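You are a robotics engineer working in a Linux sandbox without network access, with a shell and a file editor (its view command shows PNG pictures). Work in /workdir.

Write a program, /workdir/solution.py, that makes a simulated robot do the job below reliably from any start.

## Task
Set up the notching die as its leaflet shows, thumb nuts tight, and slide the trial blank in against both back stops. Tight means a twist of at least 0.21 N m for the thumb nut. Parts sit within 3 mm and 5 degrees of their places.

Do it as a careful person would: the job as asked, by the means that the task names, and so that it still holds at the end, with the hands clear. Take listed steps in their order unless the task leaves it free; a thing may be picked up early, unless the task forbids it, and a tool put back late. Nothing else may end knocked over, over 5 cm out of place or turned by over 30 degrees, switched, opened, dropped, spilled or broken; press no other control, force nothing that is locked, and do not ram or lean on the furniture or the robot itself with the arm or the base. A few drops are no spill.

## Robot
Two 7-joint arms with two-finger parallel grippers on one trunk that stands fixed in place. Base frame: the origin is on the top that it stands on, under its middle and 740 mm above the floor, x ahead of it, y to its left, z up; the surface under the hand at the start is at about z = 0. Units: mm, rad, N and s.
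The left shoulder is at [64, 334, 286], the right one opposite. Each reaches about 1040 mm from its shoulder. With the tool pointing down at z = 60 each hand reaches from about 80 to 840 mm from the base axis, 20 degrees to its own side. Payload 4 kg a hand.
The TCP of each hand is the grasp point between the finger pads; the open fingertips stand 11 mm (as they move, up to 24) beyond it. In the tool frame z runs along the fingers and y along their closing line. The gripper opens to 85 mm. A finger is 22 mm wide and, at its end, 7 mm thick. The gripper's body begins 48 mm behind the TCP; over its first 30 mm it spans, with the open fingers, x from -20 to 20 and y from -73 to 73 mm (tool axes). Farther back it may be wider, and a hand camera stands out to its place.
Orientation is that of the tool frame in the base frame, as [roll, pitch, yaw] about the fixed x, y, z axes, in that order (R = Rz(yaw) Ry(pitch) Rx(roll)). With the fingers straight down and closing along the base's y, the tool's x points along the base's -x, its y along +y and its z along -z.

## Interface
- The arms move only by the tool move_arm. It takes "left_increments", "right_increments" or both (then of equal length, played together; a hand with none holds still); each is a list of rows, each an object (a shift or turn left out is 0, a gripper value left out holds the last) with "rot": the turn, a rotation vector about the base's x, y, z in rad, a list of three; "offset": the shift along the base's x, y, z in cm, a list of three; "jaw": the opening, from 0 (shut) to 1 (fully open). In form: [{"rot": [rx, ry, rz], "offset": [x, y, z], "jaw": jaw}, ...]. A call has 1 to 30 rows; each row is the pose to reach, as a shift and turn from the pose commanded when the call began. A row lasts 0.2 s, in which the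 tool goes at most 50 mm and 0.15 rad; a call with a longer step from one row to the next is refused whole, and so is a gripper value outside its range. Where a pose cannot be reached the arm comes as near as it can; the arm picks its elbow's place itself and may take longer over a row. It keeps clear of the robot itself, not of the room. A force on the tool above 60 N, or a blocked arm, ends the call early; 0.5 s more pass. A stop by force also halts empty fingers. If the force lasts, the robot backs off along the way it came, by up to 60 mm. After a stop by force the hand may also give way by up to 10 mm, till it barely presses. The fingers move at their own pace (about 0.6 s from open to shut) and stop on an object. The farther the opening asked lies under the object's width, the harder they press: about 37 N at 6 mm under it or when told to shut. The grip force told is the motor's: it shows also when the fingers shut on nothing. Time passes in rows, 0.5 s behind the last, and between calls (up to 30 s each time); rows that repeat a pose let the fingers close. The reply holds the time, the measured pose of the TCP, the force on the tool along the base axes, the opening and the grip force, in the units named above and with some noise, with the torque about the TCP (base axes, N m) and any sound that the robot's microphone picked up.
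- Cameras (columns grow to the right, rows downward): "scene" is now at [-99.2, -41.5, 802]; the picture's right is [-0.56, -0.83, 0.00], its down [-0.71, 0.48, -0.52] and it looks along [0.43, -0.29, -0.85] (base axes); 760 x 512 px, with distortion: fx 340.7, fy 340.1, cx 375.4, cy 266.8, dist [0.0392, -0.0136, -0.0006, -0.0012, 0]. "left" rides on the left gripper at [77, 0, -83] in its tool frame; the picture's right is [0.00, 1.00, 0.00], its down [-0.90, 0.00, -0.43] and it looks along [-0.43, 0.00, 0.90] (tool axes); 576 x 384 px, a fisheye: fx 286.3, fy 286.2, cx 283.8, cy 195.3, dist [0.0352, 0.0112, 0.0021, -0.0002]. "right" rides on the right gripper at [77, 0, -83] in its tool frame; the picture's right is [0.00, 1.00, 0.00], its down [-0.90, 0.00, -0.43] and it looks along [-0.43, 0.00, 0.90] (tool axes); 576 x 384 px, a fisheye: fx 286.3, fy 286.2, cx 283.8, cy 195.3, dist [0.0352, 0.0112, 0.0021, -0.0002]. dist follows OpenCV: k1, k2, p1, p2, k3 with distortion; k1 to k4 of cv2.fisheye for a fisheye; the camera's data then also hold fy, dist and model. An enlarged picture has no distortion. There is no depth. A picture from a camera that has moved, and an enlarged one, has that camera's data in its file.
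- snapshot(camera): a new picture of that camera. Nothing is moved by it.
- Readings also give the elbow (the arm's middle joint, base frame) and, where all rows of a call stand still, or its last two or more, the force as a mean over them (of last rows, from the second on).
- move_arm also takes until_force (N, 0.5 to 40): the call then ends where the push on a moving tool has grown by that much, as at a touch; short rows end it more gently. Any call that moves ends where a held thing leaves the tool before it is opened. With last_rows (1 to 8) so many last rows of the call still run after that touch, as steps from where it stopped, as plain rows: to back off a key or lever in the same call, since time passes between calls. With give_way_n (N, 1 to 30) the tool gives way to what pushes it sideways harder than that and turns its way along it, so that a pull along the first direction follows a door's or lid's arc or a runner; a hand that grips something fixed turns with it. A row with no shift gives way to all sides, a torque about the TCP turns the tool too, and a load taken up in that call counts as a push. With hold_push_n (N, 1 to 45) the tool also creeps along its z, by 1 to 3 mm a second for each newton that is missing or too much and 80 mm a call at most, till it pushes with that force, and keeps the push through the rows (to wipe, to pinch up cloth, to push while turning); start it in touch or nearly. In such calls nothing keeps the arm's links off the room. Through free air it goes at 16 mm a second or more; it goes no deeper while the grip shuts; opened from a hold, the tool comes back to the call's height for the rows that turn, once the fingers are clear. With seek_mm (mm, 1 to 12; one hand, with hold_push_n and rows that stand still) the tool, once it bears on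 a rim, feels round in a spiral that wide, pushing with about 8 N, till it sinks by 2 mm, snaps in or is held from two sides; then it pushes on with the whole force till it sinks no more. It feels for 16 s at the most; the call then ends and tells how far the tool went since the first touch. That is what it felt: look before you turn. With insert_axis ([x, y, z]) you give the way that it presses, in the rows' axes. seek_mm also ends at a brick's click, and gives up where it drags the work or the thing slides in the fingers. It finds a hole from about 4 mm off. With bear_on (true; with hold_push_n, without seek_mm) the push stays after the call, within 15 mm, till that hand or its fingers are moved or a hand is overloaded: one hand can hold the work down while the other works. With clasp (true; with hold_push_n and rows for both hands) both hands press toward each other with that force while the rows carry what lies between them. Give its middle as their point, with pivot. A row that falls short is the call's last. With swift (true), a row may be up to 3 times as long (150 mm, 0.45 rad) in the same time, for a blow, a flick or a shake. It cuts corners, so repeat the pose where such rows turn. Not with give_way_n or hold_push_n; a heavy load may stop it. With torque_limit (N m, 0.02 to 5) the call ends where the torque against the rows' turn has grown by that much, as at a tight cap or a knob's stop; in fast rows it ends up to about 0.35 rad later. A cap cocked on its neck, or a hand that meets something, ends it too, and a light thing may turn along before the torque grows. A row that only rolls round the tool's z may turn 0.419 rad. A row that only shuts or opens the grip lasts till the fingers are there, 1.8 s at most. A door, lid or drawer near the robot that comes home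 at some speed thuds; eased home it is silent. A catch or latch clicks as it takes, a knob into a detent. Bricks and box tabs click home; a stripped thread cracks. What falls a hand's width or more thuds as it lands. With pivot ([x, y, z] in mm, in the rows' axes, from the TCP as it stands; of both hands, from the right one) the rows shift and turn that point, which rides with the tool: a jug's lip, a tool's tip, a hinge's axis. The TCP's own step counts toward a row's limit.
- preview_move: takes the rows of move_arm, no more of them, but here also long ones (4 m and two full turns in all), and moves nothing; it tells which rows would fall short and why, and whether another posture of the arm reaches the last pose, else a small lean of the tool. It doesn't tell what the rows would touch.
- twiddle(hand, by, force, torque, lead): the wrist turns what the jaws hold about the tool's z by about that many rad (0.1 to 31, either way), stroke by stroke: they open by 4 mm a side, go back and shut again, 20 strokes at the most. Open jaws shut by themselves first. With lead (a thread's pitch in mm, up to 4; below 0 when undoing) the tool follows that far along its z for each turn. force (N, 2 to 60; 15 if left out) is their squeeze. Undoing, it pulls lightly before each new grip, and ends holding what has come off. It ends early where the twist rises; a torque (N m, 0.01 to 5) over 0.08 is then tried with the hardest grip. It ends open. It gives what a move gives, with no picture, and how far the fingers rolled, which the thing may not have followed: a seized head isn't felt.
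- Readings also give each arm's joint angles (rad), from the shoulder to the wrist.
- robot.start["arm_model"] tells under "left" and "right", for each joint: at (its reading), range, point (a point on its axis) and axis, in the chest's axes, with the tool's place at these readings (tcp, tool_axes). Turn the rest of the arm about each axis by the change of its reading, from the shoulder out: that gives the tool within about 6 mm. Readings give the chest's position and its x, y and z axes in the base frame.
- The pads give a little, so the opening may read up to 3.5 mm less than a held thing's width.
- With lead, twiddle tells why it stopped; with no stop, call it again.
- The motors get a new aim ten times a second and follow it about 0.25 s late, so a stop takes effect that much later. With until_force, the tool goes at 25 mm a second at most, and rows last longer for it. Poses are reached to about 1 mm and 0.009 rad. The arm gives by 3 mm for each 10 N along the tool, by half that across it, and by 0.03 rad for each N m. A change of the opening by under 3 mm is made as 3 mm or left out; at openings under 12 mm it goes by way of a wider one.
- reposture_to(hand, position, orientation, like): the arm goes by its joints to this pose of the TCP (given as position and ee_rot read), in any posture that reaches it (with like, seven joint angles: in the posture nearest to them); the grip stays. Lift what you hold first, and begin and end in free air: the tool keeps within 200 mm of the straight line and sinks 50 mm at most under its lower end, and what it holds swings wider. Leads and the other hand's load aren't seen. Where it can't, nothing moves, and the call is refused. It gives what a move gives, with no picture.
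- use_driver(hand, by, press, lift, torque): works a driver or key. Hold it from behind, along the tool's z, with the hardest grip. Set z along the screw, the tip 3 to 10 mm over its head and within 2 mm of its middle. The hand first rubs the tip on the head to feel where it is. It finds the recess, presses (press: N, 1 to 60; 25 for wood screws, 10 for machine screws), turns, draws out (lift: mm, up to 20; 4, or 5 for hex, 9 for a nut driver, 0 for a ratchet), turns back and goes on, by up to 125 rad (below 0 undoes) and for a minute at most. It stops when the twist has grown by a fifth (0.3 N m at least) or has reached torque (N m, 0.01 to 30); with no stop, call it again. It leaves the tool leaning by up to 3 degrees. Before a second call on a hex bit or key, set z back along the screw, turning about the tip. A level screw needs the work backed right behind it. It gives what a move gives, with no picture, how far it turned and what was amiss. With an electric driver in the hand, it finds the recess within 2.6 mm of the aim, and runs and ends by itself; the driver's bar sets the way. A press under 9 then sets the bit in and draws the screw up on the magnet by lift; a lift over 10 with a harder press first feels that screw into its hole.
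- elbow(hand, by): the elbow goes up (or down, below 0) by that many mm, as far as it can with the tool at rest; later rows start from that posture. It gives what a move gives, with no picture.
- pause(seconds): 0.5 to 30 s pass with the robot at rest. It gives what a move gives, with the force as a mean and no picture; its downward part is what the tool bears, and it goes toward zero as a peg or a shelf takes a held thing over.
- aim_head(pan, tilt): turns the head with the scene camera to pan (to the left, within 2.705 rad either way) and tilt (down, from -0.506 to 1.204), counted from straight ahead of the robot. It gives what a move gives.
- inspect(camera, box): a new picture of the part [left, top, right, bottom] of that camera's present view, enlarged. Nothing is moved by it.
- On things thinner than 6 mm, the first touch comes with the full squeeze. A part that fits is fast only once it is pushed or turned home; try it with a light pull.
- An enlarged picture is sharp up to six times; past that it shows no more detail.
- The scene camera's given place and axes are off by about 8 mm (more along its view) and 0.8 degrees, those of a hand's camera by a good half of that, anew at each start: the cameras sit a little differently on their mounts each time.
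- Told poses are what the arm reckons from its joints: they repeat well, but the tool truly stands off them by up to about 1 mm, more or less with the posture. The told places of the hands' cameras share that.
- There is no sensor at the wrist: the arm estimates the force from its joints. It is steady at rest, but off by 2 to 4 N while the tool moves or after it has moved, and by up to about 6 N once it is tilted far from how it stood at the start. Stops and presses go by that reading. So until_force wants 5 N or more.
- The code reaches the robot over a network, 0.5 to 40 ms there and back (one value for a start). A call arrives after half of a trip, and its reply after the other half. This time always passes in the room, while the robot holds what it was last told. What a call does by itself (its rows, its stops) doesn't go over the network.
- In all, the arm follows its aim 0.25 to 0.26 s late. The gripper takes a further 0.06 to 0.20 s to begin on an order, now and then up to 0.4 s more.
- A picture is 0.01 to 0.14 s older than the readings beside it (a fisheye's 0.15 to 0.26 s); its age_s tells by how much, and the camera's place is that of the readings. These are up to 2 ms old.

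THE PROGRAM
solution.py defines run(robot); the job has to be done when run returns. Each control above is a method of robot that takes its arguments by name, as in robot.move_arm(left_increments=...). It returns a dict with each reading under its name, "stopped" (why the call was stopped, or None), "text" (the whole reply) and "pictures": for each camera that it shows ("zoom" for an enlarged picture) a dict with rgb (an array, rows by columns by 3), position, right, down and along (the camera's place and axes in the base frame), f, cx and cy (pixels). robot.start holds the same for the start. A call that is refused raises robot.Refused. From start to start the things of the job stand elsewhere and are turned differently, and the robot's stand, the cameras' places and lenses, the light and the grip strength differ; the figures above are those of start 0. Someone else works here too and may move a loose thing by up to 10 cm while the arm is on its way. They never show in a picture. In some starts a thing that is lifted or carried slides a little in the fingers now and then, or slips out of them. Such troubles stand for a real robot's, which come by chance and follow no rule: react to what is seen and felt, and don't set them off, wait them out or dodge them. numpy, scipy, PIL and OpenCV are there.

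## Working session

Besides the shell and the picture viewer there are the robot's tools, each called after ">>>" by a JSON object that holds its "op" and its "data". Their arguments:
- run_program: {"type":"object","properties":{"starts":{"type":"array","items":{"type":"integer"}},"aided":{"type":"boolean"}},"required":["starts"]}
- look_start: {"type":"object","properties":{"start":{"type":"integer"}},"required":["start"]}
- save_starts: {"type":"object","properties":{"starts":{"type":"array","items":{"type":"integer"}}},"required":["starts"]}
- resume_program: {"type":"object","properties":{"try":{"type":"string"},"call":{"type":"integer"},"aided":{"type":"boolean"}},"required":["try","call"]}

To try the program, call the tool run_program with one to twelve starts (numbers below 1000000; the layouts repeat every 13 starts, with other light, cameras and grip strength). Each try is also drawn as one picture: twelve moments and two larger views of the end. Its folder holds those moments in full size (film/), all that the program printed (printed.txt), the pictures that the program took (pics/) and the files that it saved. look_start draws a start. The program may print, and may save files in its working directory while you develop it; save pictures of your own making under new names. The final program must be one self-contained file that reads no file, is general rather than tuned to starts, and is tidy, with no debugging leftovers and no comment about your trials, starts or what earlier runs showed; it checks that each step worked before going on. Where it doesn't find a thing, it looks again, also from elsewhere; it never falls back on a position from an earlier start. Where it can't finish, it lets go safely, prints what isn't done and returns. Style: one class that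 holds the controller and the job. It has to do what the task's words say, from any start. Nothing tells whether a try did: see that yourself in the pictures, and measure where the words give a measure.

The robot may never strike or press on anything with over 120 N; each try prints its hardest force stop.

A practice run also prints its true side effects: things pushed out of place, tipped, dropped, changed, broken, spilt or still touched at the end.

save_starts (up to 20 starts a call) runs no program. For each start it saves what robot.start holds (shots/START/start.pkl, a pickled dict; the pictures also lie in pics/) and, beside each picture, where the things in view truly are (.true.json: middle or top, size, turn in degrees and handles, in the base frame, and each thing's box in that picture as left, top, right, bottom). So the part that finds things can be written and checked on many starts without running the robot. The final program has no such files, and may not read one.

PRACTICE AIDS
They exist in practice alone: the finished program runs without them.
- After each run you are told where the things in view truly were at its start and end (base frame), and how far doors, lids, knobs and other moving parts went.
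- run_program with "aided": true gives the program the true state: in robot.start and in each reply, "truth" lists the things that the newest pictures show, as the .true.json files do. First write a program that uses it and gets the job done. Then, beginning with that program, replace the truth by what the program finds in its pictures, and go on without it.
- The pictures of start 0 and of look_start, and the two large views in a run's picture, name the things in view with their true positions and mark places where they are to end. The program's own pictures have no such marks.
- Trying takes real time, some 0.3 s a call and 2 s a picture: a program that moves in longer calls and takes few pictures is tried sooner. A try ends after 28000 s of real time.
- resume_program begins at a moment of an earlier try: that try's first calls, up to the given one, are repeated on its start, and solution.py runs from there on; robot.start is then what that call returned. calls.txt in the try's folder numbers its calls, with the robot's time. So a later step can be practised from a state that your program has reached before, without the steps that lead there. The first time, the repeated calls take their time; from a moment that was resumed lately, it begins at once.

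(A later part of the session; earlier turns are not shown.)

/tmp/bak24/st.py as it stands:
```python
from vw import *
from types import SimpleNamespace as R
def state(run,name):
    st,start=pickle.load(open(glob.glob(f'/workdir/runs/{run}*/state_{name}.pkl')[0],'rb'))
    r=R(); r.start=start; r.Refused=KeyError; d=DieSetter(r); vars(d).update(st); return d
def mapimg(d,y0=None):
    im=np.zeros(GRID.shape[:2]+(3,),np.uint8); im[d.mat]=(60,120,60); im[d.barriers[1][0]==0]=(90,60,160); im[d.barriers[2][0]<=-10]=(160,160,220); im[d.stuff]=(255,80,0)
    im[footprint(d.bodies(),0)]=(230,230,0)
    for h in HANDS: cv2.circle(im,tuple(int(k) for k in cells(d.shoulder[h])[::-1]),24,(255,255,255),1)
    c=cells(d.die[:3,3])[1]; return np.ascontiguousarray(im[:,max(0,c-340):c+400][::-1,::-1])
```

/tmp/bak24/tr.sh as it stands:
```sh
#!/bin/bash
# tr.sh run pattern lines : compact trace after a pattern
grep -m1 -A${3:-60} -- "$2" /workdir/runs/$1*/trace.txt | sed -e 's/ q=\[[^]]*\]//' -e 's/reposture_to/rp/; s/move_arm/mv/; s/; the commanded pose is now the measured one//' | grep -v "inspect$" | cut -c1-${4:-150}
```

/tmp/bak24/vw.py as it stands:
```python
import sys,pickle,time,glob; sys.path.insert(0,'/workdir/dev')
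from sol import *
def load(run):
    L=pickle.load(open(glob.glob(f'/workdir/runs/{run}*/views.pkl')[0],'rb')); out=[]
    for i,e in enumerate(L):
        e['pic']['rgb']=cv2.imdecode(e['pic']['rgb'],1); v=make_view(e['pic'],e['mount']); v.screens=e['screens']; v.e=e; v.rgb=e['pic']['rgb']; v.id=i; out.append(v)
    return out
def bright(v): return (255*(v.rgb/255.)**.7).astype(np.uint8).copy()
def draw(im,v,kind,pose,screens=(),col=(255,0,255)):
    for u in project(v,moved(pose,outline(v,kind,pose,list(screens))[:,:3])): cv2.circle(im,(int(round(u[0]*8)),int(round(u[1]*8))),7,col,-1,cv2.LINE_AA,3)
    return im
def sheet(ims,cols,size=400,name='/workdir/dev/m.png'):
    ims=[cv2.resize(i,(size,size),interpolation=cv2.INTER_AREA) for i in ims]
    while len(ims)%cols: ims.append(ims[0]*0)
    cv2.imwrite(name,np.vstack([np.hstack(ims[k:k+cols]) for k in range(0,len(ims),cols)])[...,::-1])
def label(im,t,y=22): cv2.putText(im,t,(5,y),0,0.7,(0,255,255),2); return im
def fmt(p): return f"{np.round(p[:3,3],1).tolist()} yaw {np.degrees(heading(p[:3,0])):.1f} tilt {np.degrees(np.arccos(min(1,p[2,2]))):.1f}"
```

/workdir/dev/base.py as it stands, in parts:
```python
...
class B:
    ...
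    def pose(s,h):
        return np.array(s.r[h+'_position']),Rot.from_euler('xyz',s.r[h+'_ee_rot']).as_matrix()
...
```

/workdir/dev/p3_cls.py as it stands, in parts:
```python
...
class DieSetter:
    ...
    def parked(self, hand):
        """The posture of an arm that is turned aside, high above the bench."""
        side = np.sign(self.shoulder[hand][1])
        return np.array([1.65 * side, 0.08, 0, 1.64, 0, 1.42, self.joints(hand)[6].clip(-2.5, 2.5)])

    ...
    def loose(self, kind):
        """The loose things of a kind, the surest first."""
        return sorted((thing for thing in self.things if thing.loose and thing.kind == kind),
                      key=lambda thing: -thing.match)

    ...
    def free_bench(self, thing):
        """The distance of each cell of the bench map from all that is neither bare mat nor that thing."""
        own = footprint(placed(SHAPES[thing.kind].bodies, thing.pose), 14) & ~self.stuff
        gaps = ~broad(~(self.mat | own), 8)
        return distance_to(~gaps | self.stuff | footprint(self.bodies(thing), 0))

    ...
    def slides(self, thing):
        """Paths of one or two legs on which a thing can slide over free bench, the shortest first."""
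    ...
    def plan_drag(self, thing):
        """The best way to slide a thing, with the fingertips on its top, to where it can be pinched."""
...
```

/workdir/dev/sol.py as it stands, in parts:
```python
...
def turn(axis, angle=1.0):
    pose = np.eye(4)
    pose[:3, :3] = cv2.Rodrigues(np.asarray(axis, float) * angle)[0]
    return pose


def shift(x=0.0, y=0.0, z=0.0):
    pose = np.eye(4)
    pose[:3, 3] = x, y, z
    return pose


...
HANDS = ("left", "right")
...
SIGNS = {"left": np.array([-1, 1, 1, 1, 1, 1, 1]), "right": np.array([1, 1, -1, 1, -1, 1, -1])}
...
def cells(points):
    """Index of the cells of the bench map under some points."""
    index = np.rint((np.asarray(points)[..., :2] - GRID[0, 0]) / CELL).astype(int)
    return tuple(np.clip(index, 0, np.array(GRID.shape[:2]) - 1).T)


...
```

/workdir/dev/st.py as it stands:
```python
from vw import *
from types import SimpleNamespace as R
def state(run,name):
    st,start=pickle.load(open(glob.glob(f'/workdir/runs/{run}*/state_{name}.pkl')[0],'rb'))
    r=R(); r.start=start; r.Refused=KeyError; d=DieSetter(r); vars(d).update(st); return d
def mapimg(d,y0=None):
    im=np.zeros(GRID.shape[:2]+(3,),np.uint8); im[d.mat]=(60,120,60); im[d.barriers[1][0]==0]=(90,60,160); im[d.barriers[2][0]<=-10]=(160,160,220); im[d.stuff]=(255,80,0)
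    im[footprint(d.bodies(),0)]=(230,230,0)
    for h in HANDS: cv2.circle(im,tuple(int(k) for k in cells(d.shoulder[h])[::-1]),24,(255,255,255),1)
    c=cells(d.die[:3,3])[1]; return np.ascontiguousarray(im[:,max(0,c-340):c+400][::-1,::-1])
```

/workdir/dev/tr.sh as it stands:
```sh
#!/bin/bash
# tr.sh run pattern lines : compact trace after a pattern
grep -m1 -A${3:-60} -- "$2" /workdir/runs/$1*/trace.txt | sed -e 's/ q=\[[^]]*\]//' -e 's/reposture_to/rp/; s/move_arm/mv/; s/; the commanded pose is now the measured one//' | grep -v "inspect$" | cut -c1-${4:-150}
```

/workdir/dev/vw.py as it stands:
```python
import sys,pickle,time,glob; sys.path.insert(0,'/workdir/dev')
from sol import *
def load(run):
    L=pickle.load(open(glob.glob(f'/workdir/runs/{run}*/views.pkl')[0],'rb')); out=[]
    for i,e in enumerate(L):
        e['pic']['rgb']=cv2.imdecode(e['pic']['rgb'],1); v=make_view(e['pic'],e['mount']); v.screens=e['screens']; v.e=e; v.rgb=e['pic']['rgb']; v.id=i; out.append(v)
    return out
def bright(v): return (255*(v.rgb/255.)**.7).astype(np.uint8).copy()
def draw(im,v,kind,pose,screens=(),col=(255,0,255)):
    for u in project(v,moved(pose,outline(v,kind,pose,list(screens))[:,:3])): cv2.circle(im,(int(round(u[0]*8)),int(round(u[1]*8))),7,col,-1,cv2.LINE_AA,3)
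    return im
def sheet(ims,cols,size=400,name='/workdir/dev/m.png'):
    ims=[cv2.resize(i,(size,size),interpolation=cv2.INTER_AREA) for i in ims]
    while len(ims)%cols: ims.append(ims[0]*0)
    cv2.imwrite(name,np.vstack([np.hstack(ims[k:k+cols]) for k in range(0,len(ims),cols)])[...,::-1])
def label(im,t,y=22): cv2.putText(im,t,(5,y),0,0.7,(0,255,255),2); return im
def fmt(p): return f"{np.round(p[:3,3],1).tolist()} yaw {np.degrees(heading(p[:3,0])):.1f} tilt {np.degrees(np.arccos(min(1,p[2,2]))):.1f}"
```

```bash
cd /workdir/dev && cat sh.py | head -30; python3 sh.py 025_start204:19,20,21,22,34,35 -f; python3 - <<'E'
from vw import *
L=pickle.load(open('/workdir/runs/025_start204/views.pkl','rb'))
for i in (19,20,21,22):
    for f in L[i]['fits']:
        if f['kind']=='insert': print(i,f['views'],fmt(f['start']),'->',fmt(f['pose']),round(f['share'],2))
E
```

```text
from vw import *
# sh.py run:i,j,k run:... [cols]
ims=[]
for a in sys.argv[1:]:
    if ':' not in a: continue
    r,ids=a.split(':'); V=load(r)
    for i in map(int,ids.split(',')):
        v=V[i]; im=bright(v); fits=v.e.get('fits',[])
        fits=[f for f in fits if f['kind']!='die' and not (f['spread'][2]==0 and f['spread'][0]==3)][-4:] if '-f' in sys.argv else []
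        for k,f in enumerate(fits[-1:]): draw(im,v,f['kind'],f['pose'],f['screens'])
        label(im,f"{r[-3:]} {v.id} "+' '.join(f"{f['share']:.2f}" for f in fits)); ims.append(im)
cols=min(len(ims),3); sheet(ims,cols,size=430)
19 [19] [176.0, 344.0, 0.0] yaw 120.0 tilt 0.0 -> [174.3, 348.1, 0.0] yaw 124.4 tilt 0.0 0.99
19 [19] [176.0, 344.0, 0.0] yaw -60.0 tilt 0.0 -> [174.4, 347.8, 0.0] yaw -55.6 tilt 0.0 0.81
19 [19] [174.3, 348.1, 0.0] yaw 124.4 tilt 0.0 -> [174.2, 348.1, -0.1] yaw 124.5 tilt 0.0 0.99
19 [19, 20] [174.2, 348.1, -0.1] yaw 124.5 tilt 0.0 -> [174.2, 348.1, -0.3] yaw 124.5 tilt 0.0 0.49
20 [19, 20] [174.2, 348.1, -0.1] yaw 124.5 tilt 0.0 -> [174.2, 348.1, -0.3] yaw 124.5 tilt 0.0 0.49
21 [21] [132.0, 496.0, 0.0] yaw 120.0 tilt 0.0 -> [128.8, 503.1, 0.0] yaw 114.8 tilt 0.0 0.93
21 [21] [132.0, 496.0, 0.0] yaw -60.0 tilt 0.0 -> [129.0, 502.8, 0.0] yaw -65.4 tilt 0.0 0.79
21 [21] [-58.0, 780.0, 0.0] yaw 140.0 tilt 0.0 -> [-62.2, 775.5, 0.0] yaw 138.4 tilt 0.0 0.17
21 [21] [-58.0, 780.0, 0.0] yaw -40.0 tilt 0.0 -> [-59.9, 772.6, 0.0] yaw -41.2 tilt 0.0 0.22
21 [21] [128.8, 503.1, 0.0] yaw 114.8 tilt 0.0 -> [128.7, 503.5, -0.3] yaw 114.5 tilt 0.0 0.96
21 [21, 22] [128.7, 503.5, -0.3] yaw 114.5 tilt 0.0 -> [129.4, 504.2, -0.6] yaw 115.0 tilt 0.0 0.47
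22 [21, 22] [128.7, 503.5, -0.3] yaw 114.5 tilt 0.0 -> [129.4, 504.2, -0.6] yaw 115.0 tilt 0.0 0.47
```

View /workdir/dev/m.png

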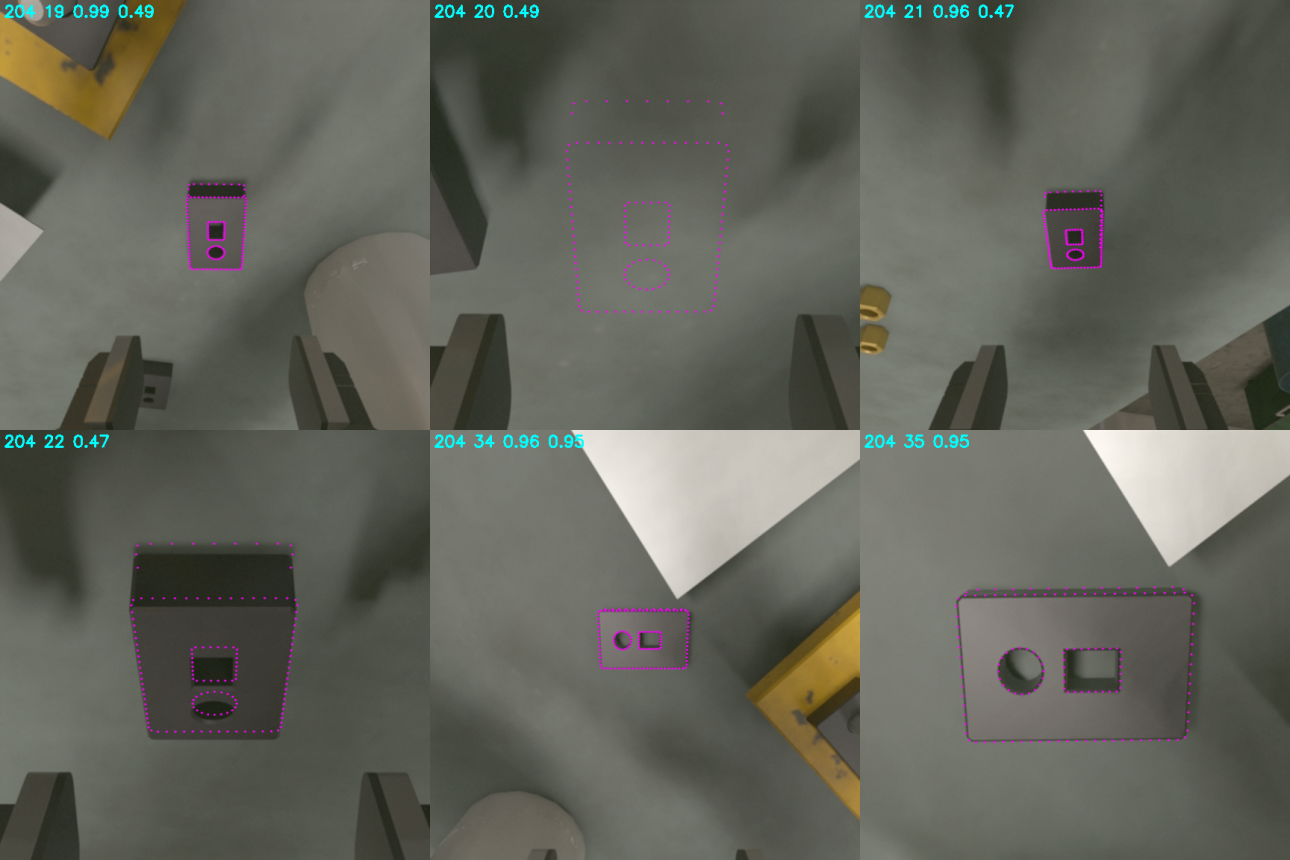

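```bash
cd /workdir/dev && grep "stopped in row" ../runs/025_start204/trace.txt | cut -c1-150; echo; grep -h "stopped in row" ../runs/02[45]_*/trace.txt | sed -e 's/ q=\[[^]]*\]//' | awk '{print $4,$5,$6,$7,$8,$9,$10,$11,$12,$16}' | head -90
```

```text
#143 t=364.0 move_arm r n=21 p=[197.3, 341.5, 23.2] F=[-0.7, -0.5, 3.4] o=56.8 q=[1.37, 1.19, -0.0, 0.74, 0.01, 1.21, -0.6] stopped in row 21 (right h
#153 t=383.0 move_arm r n=21 p=[195.5, 339.6, 21.7] F=[-2.0, -0.1, 1.3] o=56.8 q=[1.36, 1.19, -0.01, 0.74, 0.01, 1.21, -0.6] stopped in row 21 (right 
#163 t=402.4 move_arm r n=21 p=[195.7, 340.4, 21.7] F=[-2.9, -2.7, -0.5] o=56.4 q=[1.36, 1.19, -0.02, 0.75, 0.02, 1.21, -0.6] stopped in row 21 (right
#173 t=421.9 move_arm r n=21 p=[196.3, 342.4, 23.1] F=[-2.9, 0.8, 0.6] o=56.4 q=[1.36, 1.19, -0.02, 0.73, 0.02, 1.22, -0.6] stopped in row 21 (right h
#183 t=441.7 move_arm r n=21 p=[195.7, 340.1, 21.9] F=[-3.6, -0.4, 0.2] o=56.8 q=[1.36, 1.19, -0.02, 0.74, 0.03, 1.21, -0.6] stopped in row 21 (right 
#193 t=461.3 move_arm r n=21 p=[195.1, 339.9, 19.6] F=[-1.3, 0.5, 0.1] o=56.4 q=[1.37, 1.19, 0.0, 0.75, -0.0, 1.2, -0.59] stopped in row 21 (right han
#203 t=479.8 move_arm r n=21 p=[195.5, 340.4, 20.0] F=[-4.0, 0.5, -0.2] o=56.4 q=[1.37, 1.19, -0.0, 0.75, 0.0, 1.2, -0.6] stopped in row 21 (right han
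#213 t=498.5 move_arm r n=21 p=[195.5, 341.6, 20.9] F=[-3.6, 0.0, 0.6] o=56.4 q=[1.37, 1.19, -0.01, 0.74, 0.01, 1.21, -0.6] stopped in row 21 (right h
#223 t=517.4 move_arm r n=21 p=[195.1, 340.8, 19.8] F=[-2.3, -0.6, -0.1] o=56.4 q=[1.37, 1.19, -0.01, 0.75, 0.02, 1.2, -0.6] stopped in row 21 (right 
#233 t=536.1 move_arm r n=21 p=[195.2, 340.4, 20.0] F=[-3.0, -0.8, 0.0] o=56.4 q=[1.36, 1.19, -0.02, 0.75, 0.02, 1.2, -0.6] stopped in row 21 (right h

r n=8 p=[71.8, -222.5, 38.6] F=[-0.1, -1.7, -0.3] o=0.0 2
r n=4 p=[379.7, -919.4, 112.4] F=[-1.3, 0.7, -1.6] o=0.0 4
r n=12 p=[350.8, -764.6, 68.1] F=[-1.3, 1.2, -0.6] o=0.0 12
r n=21 p=[273.5, 76.7, 108.7] F=[1.1, 1.6, -0.2] o=30.0 11
r n=4 p=[186.1, -95.4, 130.1] F=[1.2, -0.2, -0.1] o=0.0 4
l n=18 p=[273.2, 58.9, 111.4] F=[-0.6, -1.2, 1.9] o=30.1 6
l n=18 p=[273.7, 58.5, 111.5] F=[0.0, -0.8, 1.4] o=30.1 7
l n=3 p=[273.6, 61.2, 76.9] F=[0.3, -0.8, 1.5] o=30.1 3
r n=7 p=[192.1, 364.7, 37.9] F=[-0.1, -1.3, 1.2] o=0.0 7
l n=4 p=[389.2, -95.0, 129.1] F=[-1.0, -0.7, 0.5] o=20.3 4
l n=11 p=[447.8, 363.4, 49.1] F=[-0.8, -1.2, -1.6] o=34.4 6
l n=18 p=[260.6, 168.3, 73.1] F=[-2.0, -0.2, 0.2] o=0.0 17
r n=6 p=[402.8, -140.8, 37.8] F=[-0.8, 0.4, 2.7] o=0.0 6
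r n=17 p=[261.0, -529.6, 72.9] F=[-1.7, 1.2, 2.7] o=0.0 16
r n=8 p=[397.9, -592.8, 98.1] F=[0.3, -1.2, 2.0] o=13.5 7
r n=7 p=[398.1, -593.3, 97.7] F=[0.4, -0.2, 2.2] o=13.5 7
r n=3 p=[398.4, -590.0, 88.3] F=[0.0, -1.7, 2.9] o=13.5 3
r n=18 p=[334.9, -423.8, 124.9] F=[-1.2, 0.4, -0.7] o=26.0 6
r n=17 p=[334.5, -423.5, 124.9] F=[0.1, 0.8, -0.9] o=26.0 6
r n=3 p=[332.0, -423.5, 90.7] F=[-0.9, 1.0, -2.4] o=26.0 3
r n=7 p=[458.0, -621.1, 33.3] F=[-1.3, 1.0, 1.3] o=29.6 7
r n=21 p=[476.7, -501.3, 33.6] F=[-0.3, 1.0, 3.0] o=29.9 6
r n=7 p=[479.6, -507.9, 33.4] F=[-1.1, 0.7, 3.0] o=29.9 7
r n=17 p=[261.0, -531.8, 72.8] F=[-0.8, 1.1, 1.8] o=0.0 17
r n=18 p=[275.3, 263.1, 75.2] F=[0.4, 0.7, -1.3] o=30.0 18
r n=18 p=[389.3, 262.1, 106.4] F=[-0.1, -0.5, -0.2] o=30.0 7
r n=18 p=[389.1, 262.2, 107.1] F=[-1.1, -2.3, 0.9] o=30.0 8
r n=3 p=[388.2, 261.6, 75.3] F=[-0.1, 0.4, 0.7] o=30.0 3
l n=8 p=[410.7, 188.7, 97.3] F=[-2.0, -0.8, 1.7] o=13.7 6
l n=8 p=[410.5, 189.0, 97.3] F=[-1.5, 0.7, 2.4] o=14.0 7
l n=3 p=[409.8, 191.9, 88.2] F=[-0.6, 0.4, 1.6] o=13.7 3
r n=6 p=[457.2, 215.6, 32.2] F=[-0.1, -0.1, 2.8] o=29.6 6
r n=21 p=[498.8, 179.6, 32.5] F=[0.3, -0.7, 0.2] o=29.6 4
r n=7 p=[484.5, 151.1, 32.1] F=[-0.8, 0.4, 1.6] o=29.6 7
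r n=4 p=[447.5, -42.4, 32.1] F=[-0.4, -0.2, 1.8] o=30.8 4
r n=14 p=[329.8, 266.9, 104.6] F=[-1.0, 0.7, -2.8] o=46.0 13
r n=15 p=[333.6, 72.6, 124.2] F=[0.5, 1.2, -3.0] o=46.0 6
l n=18 p=[260.7, 167.3, 73.4] F=[-1.3, 0.3, 0.7] o=0.0 16
l n=18 p=[273.9, -339.2, 107.5] F=[-0.9, 2.0, 1.7] o=48.0 7
l n=18 p=[274.1, -339.1, 107.7] F=[-1.5, 1.0, 2.0] o=48.0 8
l n=3 p=[273.3, -335.0, 73.6] F=[-1.7, 1.0, 1.4] o=48.0 3
l n=7 p=[215.5, -355.8, 38.1] F=[-0.4, 0.2, 0.8] o=0.0 7
r n=7 p=[459.9, -518.3, 33.6] F=[0.0, -0.3, 1.9] o=29.5 7
r n=16 p=[493.3, -626.5, 33.6] F=[-0.1, 0.7, 1.6] o=30.4 1
r n=18 p=[262.5, -429.1, 72.1] F=[-2.9, -1.5, 0.3] o=0.0 15
l n=18 p=[387.7, 245.7, 112.8] F=[-1.2, 1.9, 1.1] o=30.1 6
l n=18 p=[387.4, 245.8, 112.8] F=[-0.1, 0.7, -0.5] o=30.1 6
l n=3 p=[386.7, 247.2, 78.2] F=[-1.1, 1.0, 1.2] o=30.1 3
l n=18 p=[260.8, 168.0, 73.1] F=[-0.8, -0.6, -0.4] o=0.0 18
r n=6 p=[458.9, 215.1, 30.9] F=[-0.4, 0.9, -0.2] o=30.0 6
r n=21 p=[483.7, 140.5, 31.3] F=[0.4, 1.6, 0.5] o=31.3 4
r n=6 p=[462.2, 102.2, 31.1] F=[0.1, 2.6, 0.8] o=30.4 6
r n=4 p=[431.0, -32.7, 31.8] F=[0.6, 2.6, -1.3] o=30.9 3
r n=21 p=[197.3, 341.5, 23.2] F=[-0.7, -0.5, 3.4] o=56.8 21
r n=21 p=[195.5, 339.6, 21.7] F=[-2.0, -0.1, 1.3] o=56.8 21
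r n=21 p=[195.7, 340.4, 21.7] F=[-2.9, -2.7, -0.5] o=56.4 21
r n=21 p=[196.3, 342.4, 23.1] F=[-2.9, 0.8, 0.6] o=56.4 21
r n=21 p=[195.7, 340.1, 21.9] F=[-3.6, -0.4, 0.2] o=56.8 21
r n=21 p=[195.1, 339.9, 19.6] F=[-1.3, 0.5, 0.1] o=56.4 21
r n=21 p=[195.5, 340.4, 20.0] F=[-4.0, 0.5, -0.2] o=56.4 21
r n=21 p=[195.5, 341.6, 20.9] F=[-3.6, 0.0, 0.6] o=56.4 21
r n=21 p=[195.1, 340.8, 19.8] F=[-2.3, -0.6, -0.1] o=56.4 21
r n=21 p=[195.2, 340.4, 20.0] F=[-3.0, -0.8, 0.0] o=56.4 21
l n=7 p=[216.8, -354.1, 37.9] F=[0.2, -2.4, -0.6] o=0.0 7
r n=4 p=[362.8, -106.7, 145.5] F=[0.6, 1.1, -0.6] o=0.0 4
r n=7 p=[447.6, -474.1, 33.2] F=[-0.7, -1.0, 0.9] o=30.0 7
r n=21 p=[487.6, -593.1, 33.4] F=[-0.2, -1.1, 0.4] o=30.4 6
r n=6 p=[484.3, -596.1, 33.4] F=[0.5, -0.1, 1.9] o=30.4 6
r n=9 p=[484.0, -684.6, 33.3] F=[-1.2, 0.8, 3.1] o=30.8 6
r n=15 p=[349.9, -333.3, 125.0] F=[0.5, 0.6, -3.6] o=46.0 6
l n=4 p=[303.6, -46.7, 112.6] F=[-2.3, 0.5, -2.9] o=6.0 4
l n=16 p=[261.0, 167.6, 72.6] F=[-3.6, 1.0, 1.9] o=0.0 15
```

```bash
cd /workdir/dev && ./tr.sh 025_start206 "FAIL put the stripper" 150 330 | grep -v " rp \|view" | cut -c1-330 | sed -e 's/stopped in row/STOP/; s/the commanded pose.*//' | head -90
```

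```text
(no output)
```

```bash
cd /workdir/dev && ./tr.sh 025_start206 "stripper slipped" 190 330 | grep -v " rp \|view" | cut -c1-260 | sed -e 's/stopped in row/STOP/; s/the commanded pose.*//' | head -100
```

```text
<< FAIL pick the stripper slipped
>> recover
#279 pause
#280 t=675.0 mv r n=8 p=[363.0, -106.6, 206.4] F=[1.0, 0.8, 0.0] o=0.0   
>> find stripper 
#282 t=677.8 mv r n=2 p=[400.8, -56.8, 234.0] F=[1.4, -0.9, -0.1] o=85.0   
<< find [([448.0, -474.0, 0.0], 1.0), ([351.0, -137.0, 0.0], 1.0)]
>> pick stripper [351.0, -136.6, 0.0] yaw -97.4 tilt 0.0 right cost 3.30 tilt 15
#285 t=694.5 mv r n=2 p=[363.0, -43.4, 158.1] F=[-0.1, 1.1, 1.6] o=64.4   
#287 t=698.5 mv r n=4 p=[360.5, -59.5, 95.4] F=[0.4, -0.3, 1.6] o=64.4   
#289 t=699.4 mv r n=1 p=[359.0, -65.1, 75.4] F=[1.9, 0.5, 2.4] o=64.4   
#290 t=704.1 mv r n=21 p=[358.4, -85.8, 25.6] F=[1.5, 1.8, 1.0] o=64.4   
#291 t=707.0 mv r n=12 p=[352.7, -120.3, 24.6] F=[1.3, 1.5, -0.3] o=64.4   
#292 t=708.7 mv r n=1 p=[352.5, -120.3, 24.6] F=[0.4, 0.7, 1.6] o=46.0   
#293 t=713.4 mv r n=21 p=[359.9, -64.9, 66.6] F=[-0.6, 0.1, -6.3] o=46.0   
#294 t=714.3 mv r n=2 p=[359.9, -65.3, 76.2] F=[0.4, -0.6, -5.8] o=46.0   
#295 t=715.7 mv r n=4 p=[363.3, -43.7, 157.5] F=[1.9, 0.0, -4.4] o=46.0   
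<< pick True
>> put 
#298 t=721.5 mv r n=2 p=[347.7, -525.8, 174.3] F=[1.4, 2.4, -4.8] o=46.0   
#299 t=722.6 mv r n=3 p=[347.0, -525.2, 163.9] F=[-0.8, 0.7, -3.4] o=46.0   
#301 t=724.2 mv r n=4 p=[347.7, -526.3, 129.1] F=[0.7, -0.6, -3.1] o=46.0   
#303 t=727.8 mv r n=14 p=[346.9, -526.3, 97.4] F=[-1.9, 0.6, -4.0] o=46.0   
#304 t=728.8 mv r n=1 p=[347.0, -526.4, 97.5] F=[0.4, -0.1, -0.5] o=55.8   
#305 t=730.5 mv r n=6 p=[347.8, -525.8, 154.3] F=[0.2, -0.3, 0.0] o=55.8   
>> seated stripper [330.4, -526.5, 71.4] yaw -179.8 tilt 0.1  
<< seated (True, '[0.5, -96.3, 71.6] yaw -179.8 tilt 0.1')
>> find stripper 
<< find [([448.0, -474.0, 0.0], 1.0)]
>> bring_out stripper [448.0, -474.1, 0.0] yaw -72.3 tilt 0.0
#308 t=741.0 mv r n=2 p=[454.6, -461.5, 169.1] F=[0.5, -1.7, 0.1] o=85.0   
#311 t=745.8 mv r n=2 p=[447.4, -367.2, 131.4] F=[2.7, 0.0, 2.3] o=85.0   
>> find stripper 
<< find [([448.0, -475.0, 0.0], 0.98)]
>> bring_out stripper [448.4, -474.5, 0.0] yaw -72.5 tilt 0.0
<< FAIL bring_out the stripper cannot be reached
>> recover
#313 pause
#314 t=763.2 mv r n=8 p=[447.1, -366.0, 191.7] F=[2.4, -0.7, -1.1] o=85.0   
>> find stripper 
#317 t=771.0 mv r n=2 p=[35.6, -814.2, 285.3] F=[0.9, -1.1, 0.5] o=85.0   
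#320 t=779.5 mv r n=2 p=[468.0, -769.7, 303.8] F=[0.1, -0.5, 0.9] o=85.0   
#323 t=784.9 mv r n=2 p=[559.6, -430.3, 285.3] F=[0.9, -0.3, -0.1] o=85.0   
#328 t=800.0 mv r n=2 p=[372.6, 35.6, 263.8] F=[1.0, -1.7, 2.2] o=85.0   
#331 t=811.3 mv r n=2 p=[130.2, 9.6, 285.7] F=[1.5, 1.0, 1.0] o=85.0   
#337 t=828.6 mv r n=2 p=[-25.5, -429.5, 263.0] F=[2.7, -2.7, 0.9] o=85.0   
#341 t=837.4 mv r n=2 p=[397.3, -546.7, 206.4] F=[-2.1, 0.2, 0.3] o=85.0   
<< find [([448.0, -474.0, 0.0], 1.0)]
>> bring_out stripper [448.2, -474.0, 0.0] yaw -72.5 tilt 0.0
<< FAIL bring_out the stripper cannot be reached
>> recover
#343 pause
>> find stripper 
#346 t=863.2 mv r n=2 p=[131.0, -868.2, 285.7] F=[-1.3, -2.3, -2.4] o=85.0   
#349 t=875.4 mv r n=2 p=[430.6, -760.1, 305.1] F=[-0.6, 0.4, 0.9] o=85.0   
#352 t=881.3 mv r n=2 p=[511.8, -394.1, 297.0] F=[0.4, 0.0, 1.0] o=85.0   
#356 t=892.3 mv r n=2 p=[559.7, -101.1, 284.9] F=[1.1, -0.2, 0.4] o=85.0   
#360 t=902.9 mv r n=2 p=[113.5, -89.3, 304.7] F=[2.0, 0.1, 0.6] o=85.0   
#365 t=917.0 mv r n=2 p=[35.7, -484.5, 285.1] F=[0.5, -1.2, -0.4] o=85.0   
#369 t=931.0 mv r n=2 p=[213.8, -498.3, 206.1] F=[-0.1, -0.8, 1.8] o=85.0   
#373 t=938.9 mv r n=2 p=[263.0, -390.4, 234.4] F=[1.0, -0.9, -0.7] o=85.0   
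#377 t=952.1 mv r n=2 p=[369.5, -496.5, 233.6] F=[-1.6, 0.1, 0.0] o=85.0   
<< find [([448.0, -474.0, 0.0], 0.98)]
>> bring_out stripper [448.4, -474.0, 0.0] yaw -72.5 tilt 0.0
>> drag stripper [448.4, -474.0, 0.0] yaw -72.5 tilt 0.0 
#380 t=977.0 mv r n=2 p=[447.8, -473.9, 133.3] F=[0.0, 0.9, -0.6] o=30.0   
#382 t=979.3 mv r n=5 p=[448.2, -474.2, 45.2] F=[0.7, 0.1, -0.5] o=30.0   
#383 t=981.2 mv r n=7 p=[447.6, -474.1, 33.2] F=[-0.7, -1.0, 0.9] o=30.0 STOP 7 (right hand): the force on the tool changed by as much as was asked; 
#384 t=985.9 mv r n=21 p=[491.2, -569.8, 33.4] F=[0.6, 1.6, 27.9] o=27.7   
#385 t=987.5 mv r n=21 p=[487.6, -593.1, 33.4] F=[-0.2, -1.1, 0.4] o=30.4 STOP 6 (right hand): the held thing left the tool  
#386 t=988.8 mv r n=4 p=[487.5, -592.9, 48.1] F=[1.8, 0.4, -0.9] o=30.4   
#387 t=990.8 mv r n=7 p=[487.9, -592.6, 132.7] F=[1.0, -1.7, -0.6] o=30.4   
>> find stripper 
<< find [([485.0, -596.0, 0.0], 1.0)]
>> bring_out stripper [485.4, -595.9, 0.0] yaw -74.0 tilt 0.0
>> drag stripper [485.4, -595.9, 0.0] yaw -74.0 tilt 0.0 
#390 t=1002.8 mv r n=2 p=[485.2, -596.5, 133.5] F=[1.4, 0.3, 0.9] o=30.4   
#392 t=1005.7 mv r n=5 p=[483.9, -595.7, 45.0] F=[0.5, -1.0, -0.3] o=30.4   
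#393 t=1007.5 mv r n=6 p=[484.3, -596.1, 33.4] F=[0.5, -0.1, 1.9] o=30.4 STOP 6 (right hand): the force on the tool changed by as much as was asked; 
#394 t=1012.9 mv r n=21 p=[491.1, -673.9, 33.1] F=[1.3, 3.0, 27.8] o=28.1   
#395 t=1014.5 mv r n=9 p=[484.0, -684.6, 33.3] F=[-1.2, 0.8, 3.1] o=30.8 STOP 6 (right hand): the held thing left the tool  
#396 t=1015.8 mv r n=4 p=[484.4, -684.1, 47.7] F=[-0.6, 0.2, -0.9] o=30.8   
#397 t=1017.7 mv r n=7 p=[485.4, -684.7, 133.8] F=[0.5, 0.2, -0.5] o=30.8   
>> find stripper 
<< find [([484.0, -679.0, 0.0], 1.0)]
>> pick stripper [484.0, -678.9, 0.0] yaw -75.3 tilt 0.0 right cost 2.14 tilt 15
#400 t=1028.0 mv r n=2 p=[493.4, -717.1, 127.4] F=[-0.1, -0.7, -1.6] o=63.6   
#402 t=1031.7 mv r n=4 p=[488.6, -699.4, 64.7] F=[-0.9, -1.3, 0.6] o=63.6   
#404 t=1032.6 mv r n=1 p=[488.1, -696.3, 45.0] F=[-0.7, 0.6, -0.3] o=63.6   
#405 t=1034.7 mv r n=8 p=[487.5, -694.7, 24.1] F=[0.3, -1.2, 0.2] o=63.6   
#406 t=1036.3 mv r n=1 p=[487.1, -695.3, 24.2] F=[-1.4, -0.8, 0.8] o=46.0   
```

```bash
cd /workdir/dev && cat > t53.py <<'E'
from st import *
d=state('025_start206','stripper')
for h in HANDS: d.readings[h+'_joint angles']=d.parked(h)*SIGNS[h]
thing=min(d.loose('stripper'),key=lambda t:np.linalg.norm(t.pose[:2,3]-(448,-474))); print(fmt(thing.pose))
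for yaw,x,y in ((-72.5,448.4,-474.5),(-72.5,448.2,-474),(-72.5,448.4,-474)):
    thing.pose=shift(x,y,0)@turn(Z,np.radians(yaw))
    t=time.time(); S=d.slides(thing); print(len(S),[np.round(p).tolist() for c,p in S[-3:]]); p=d.plan_drag(thing); print(p and (p.cost,np.round(p.path).tolist()),time.time()-t)
im=mapimg(d); c=cells(d.die[:3,3])[1]; b=(d.free_bench(thing)<5)[:,max(0,c-340):c+400][::-1,::-1]; im[b]=im[b]//2
cv2.imwrite('m.png',cv2.resize(im[100:350,200:600,::-1],None,fx=3,fy=3,interpolation=0))
E
python3 t53.py
```

```text
[448.0, -474.1, 0.0] yaw -72.3 tilt 0.0
40 [[[11.0, -19.0, 0.0], [55.0, -183.0, 0.0]], [[57.0, -213.0, 0.0]], [[11.0, -19.0, 0.0], [71.0, -241.0, 0.0]]]
None 6.95944619178772
37 [[[11.0, -19.0, 0.0], [39.0, -125.0, 0.0]], [[11.0, -19.0, 0.0], [55.0, -183.0, 0.0]], [[11.0, -19.0, 0.0], [71.0, -241.0, 0.0]]]
None 6.3194239139556885
37 [[[11.0, -19.0, 0.0], [39.0, -125.0, 0.0]], [[11.0, -19.0, 0.0], [55.0, -183.0, 0.0]], [[11.0, -19.0, 0.0], [71.0, -241.0, 0.0]]]
None 6.811343193054199
```

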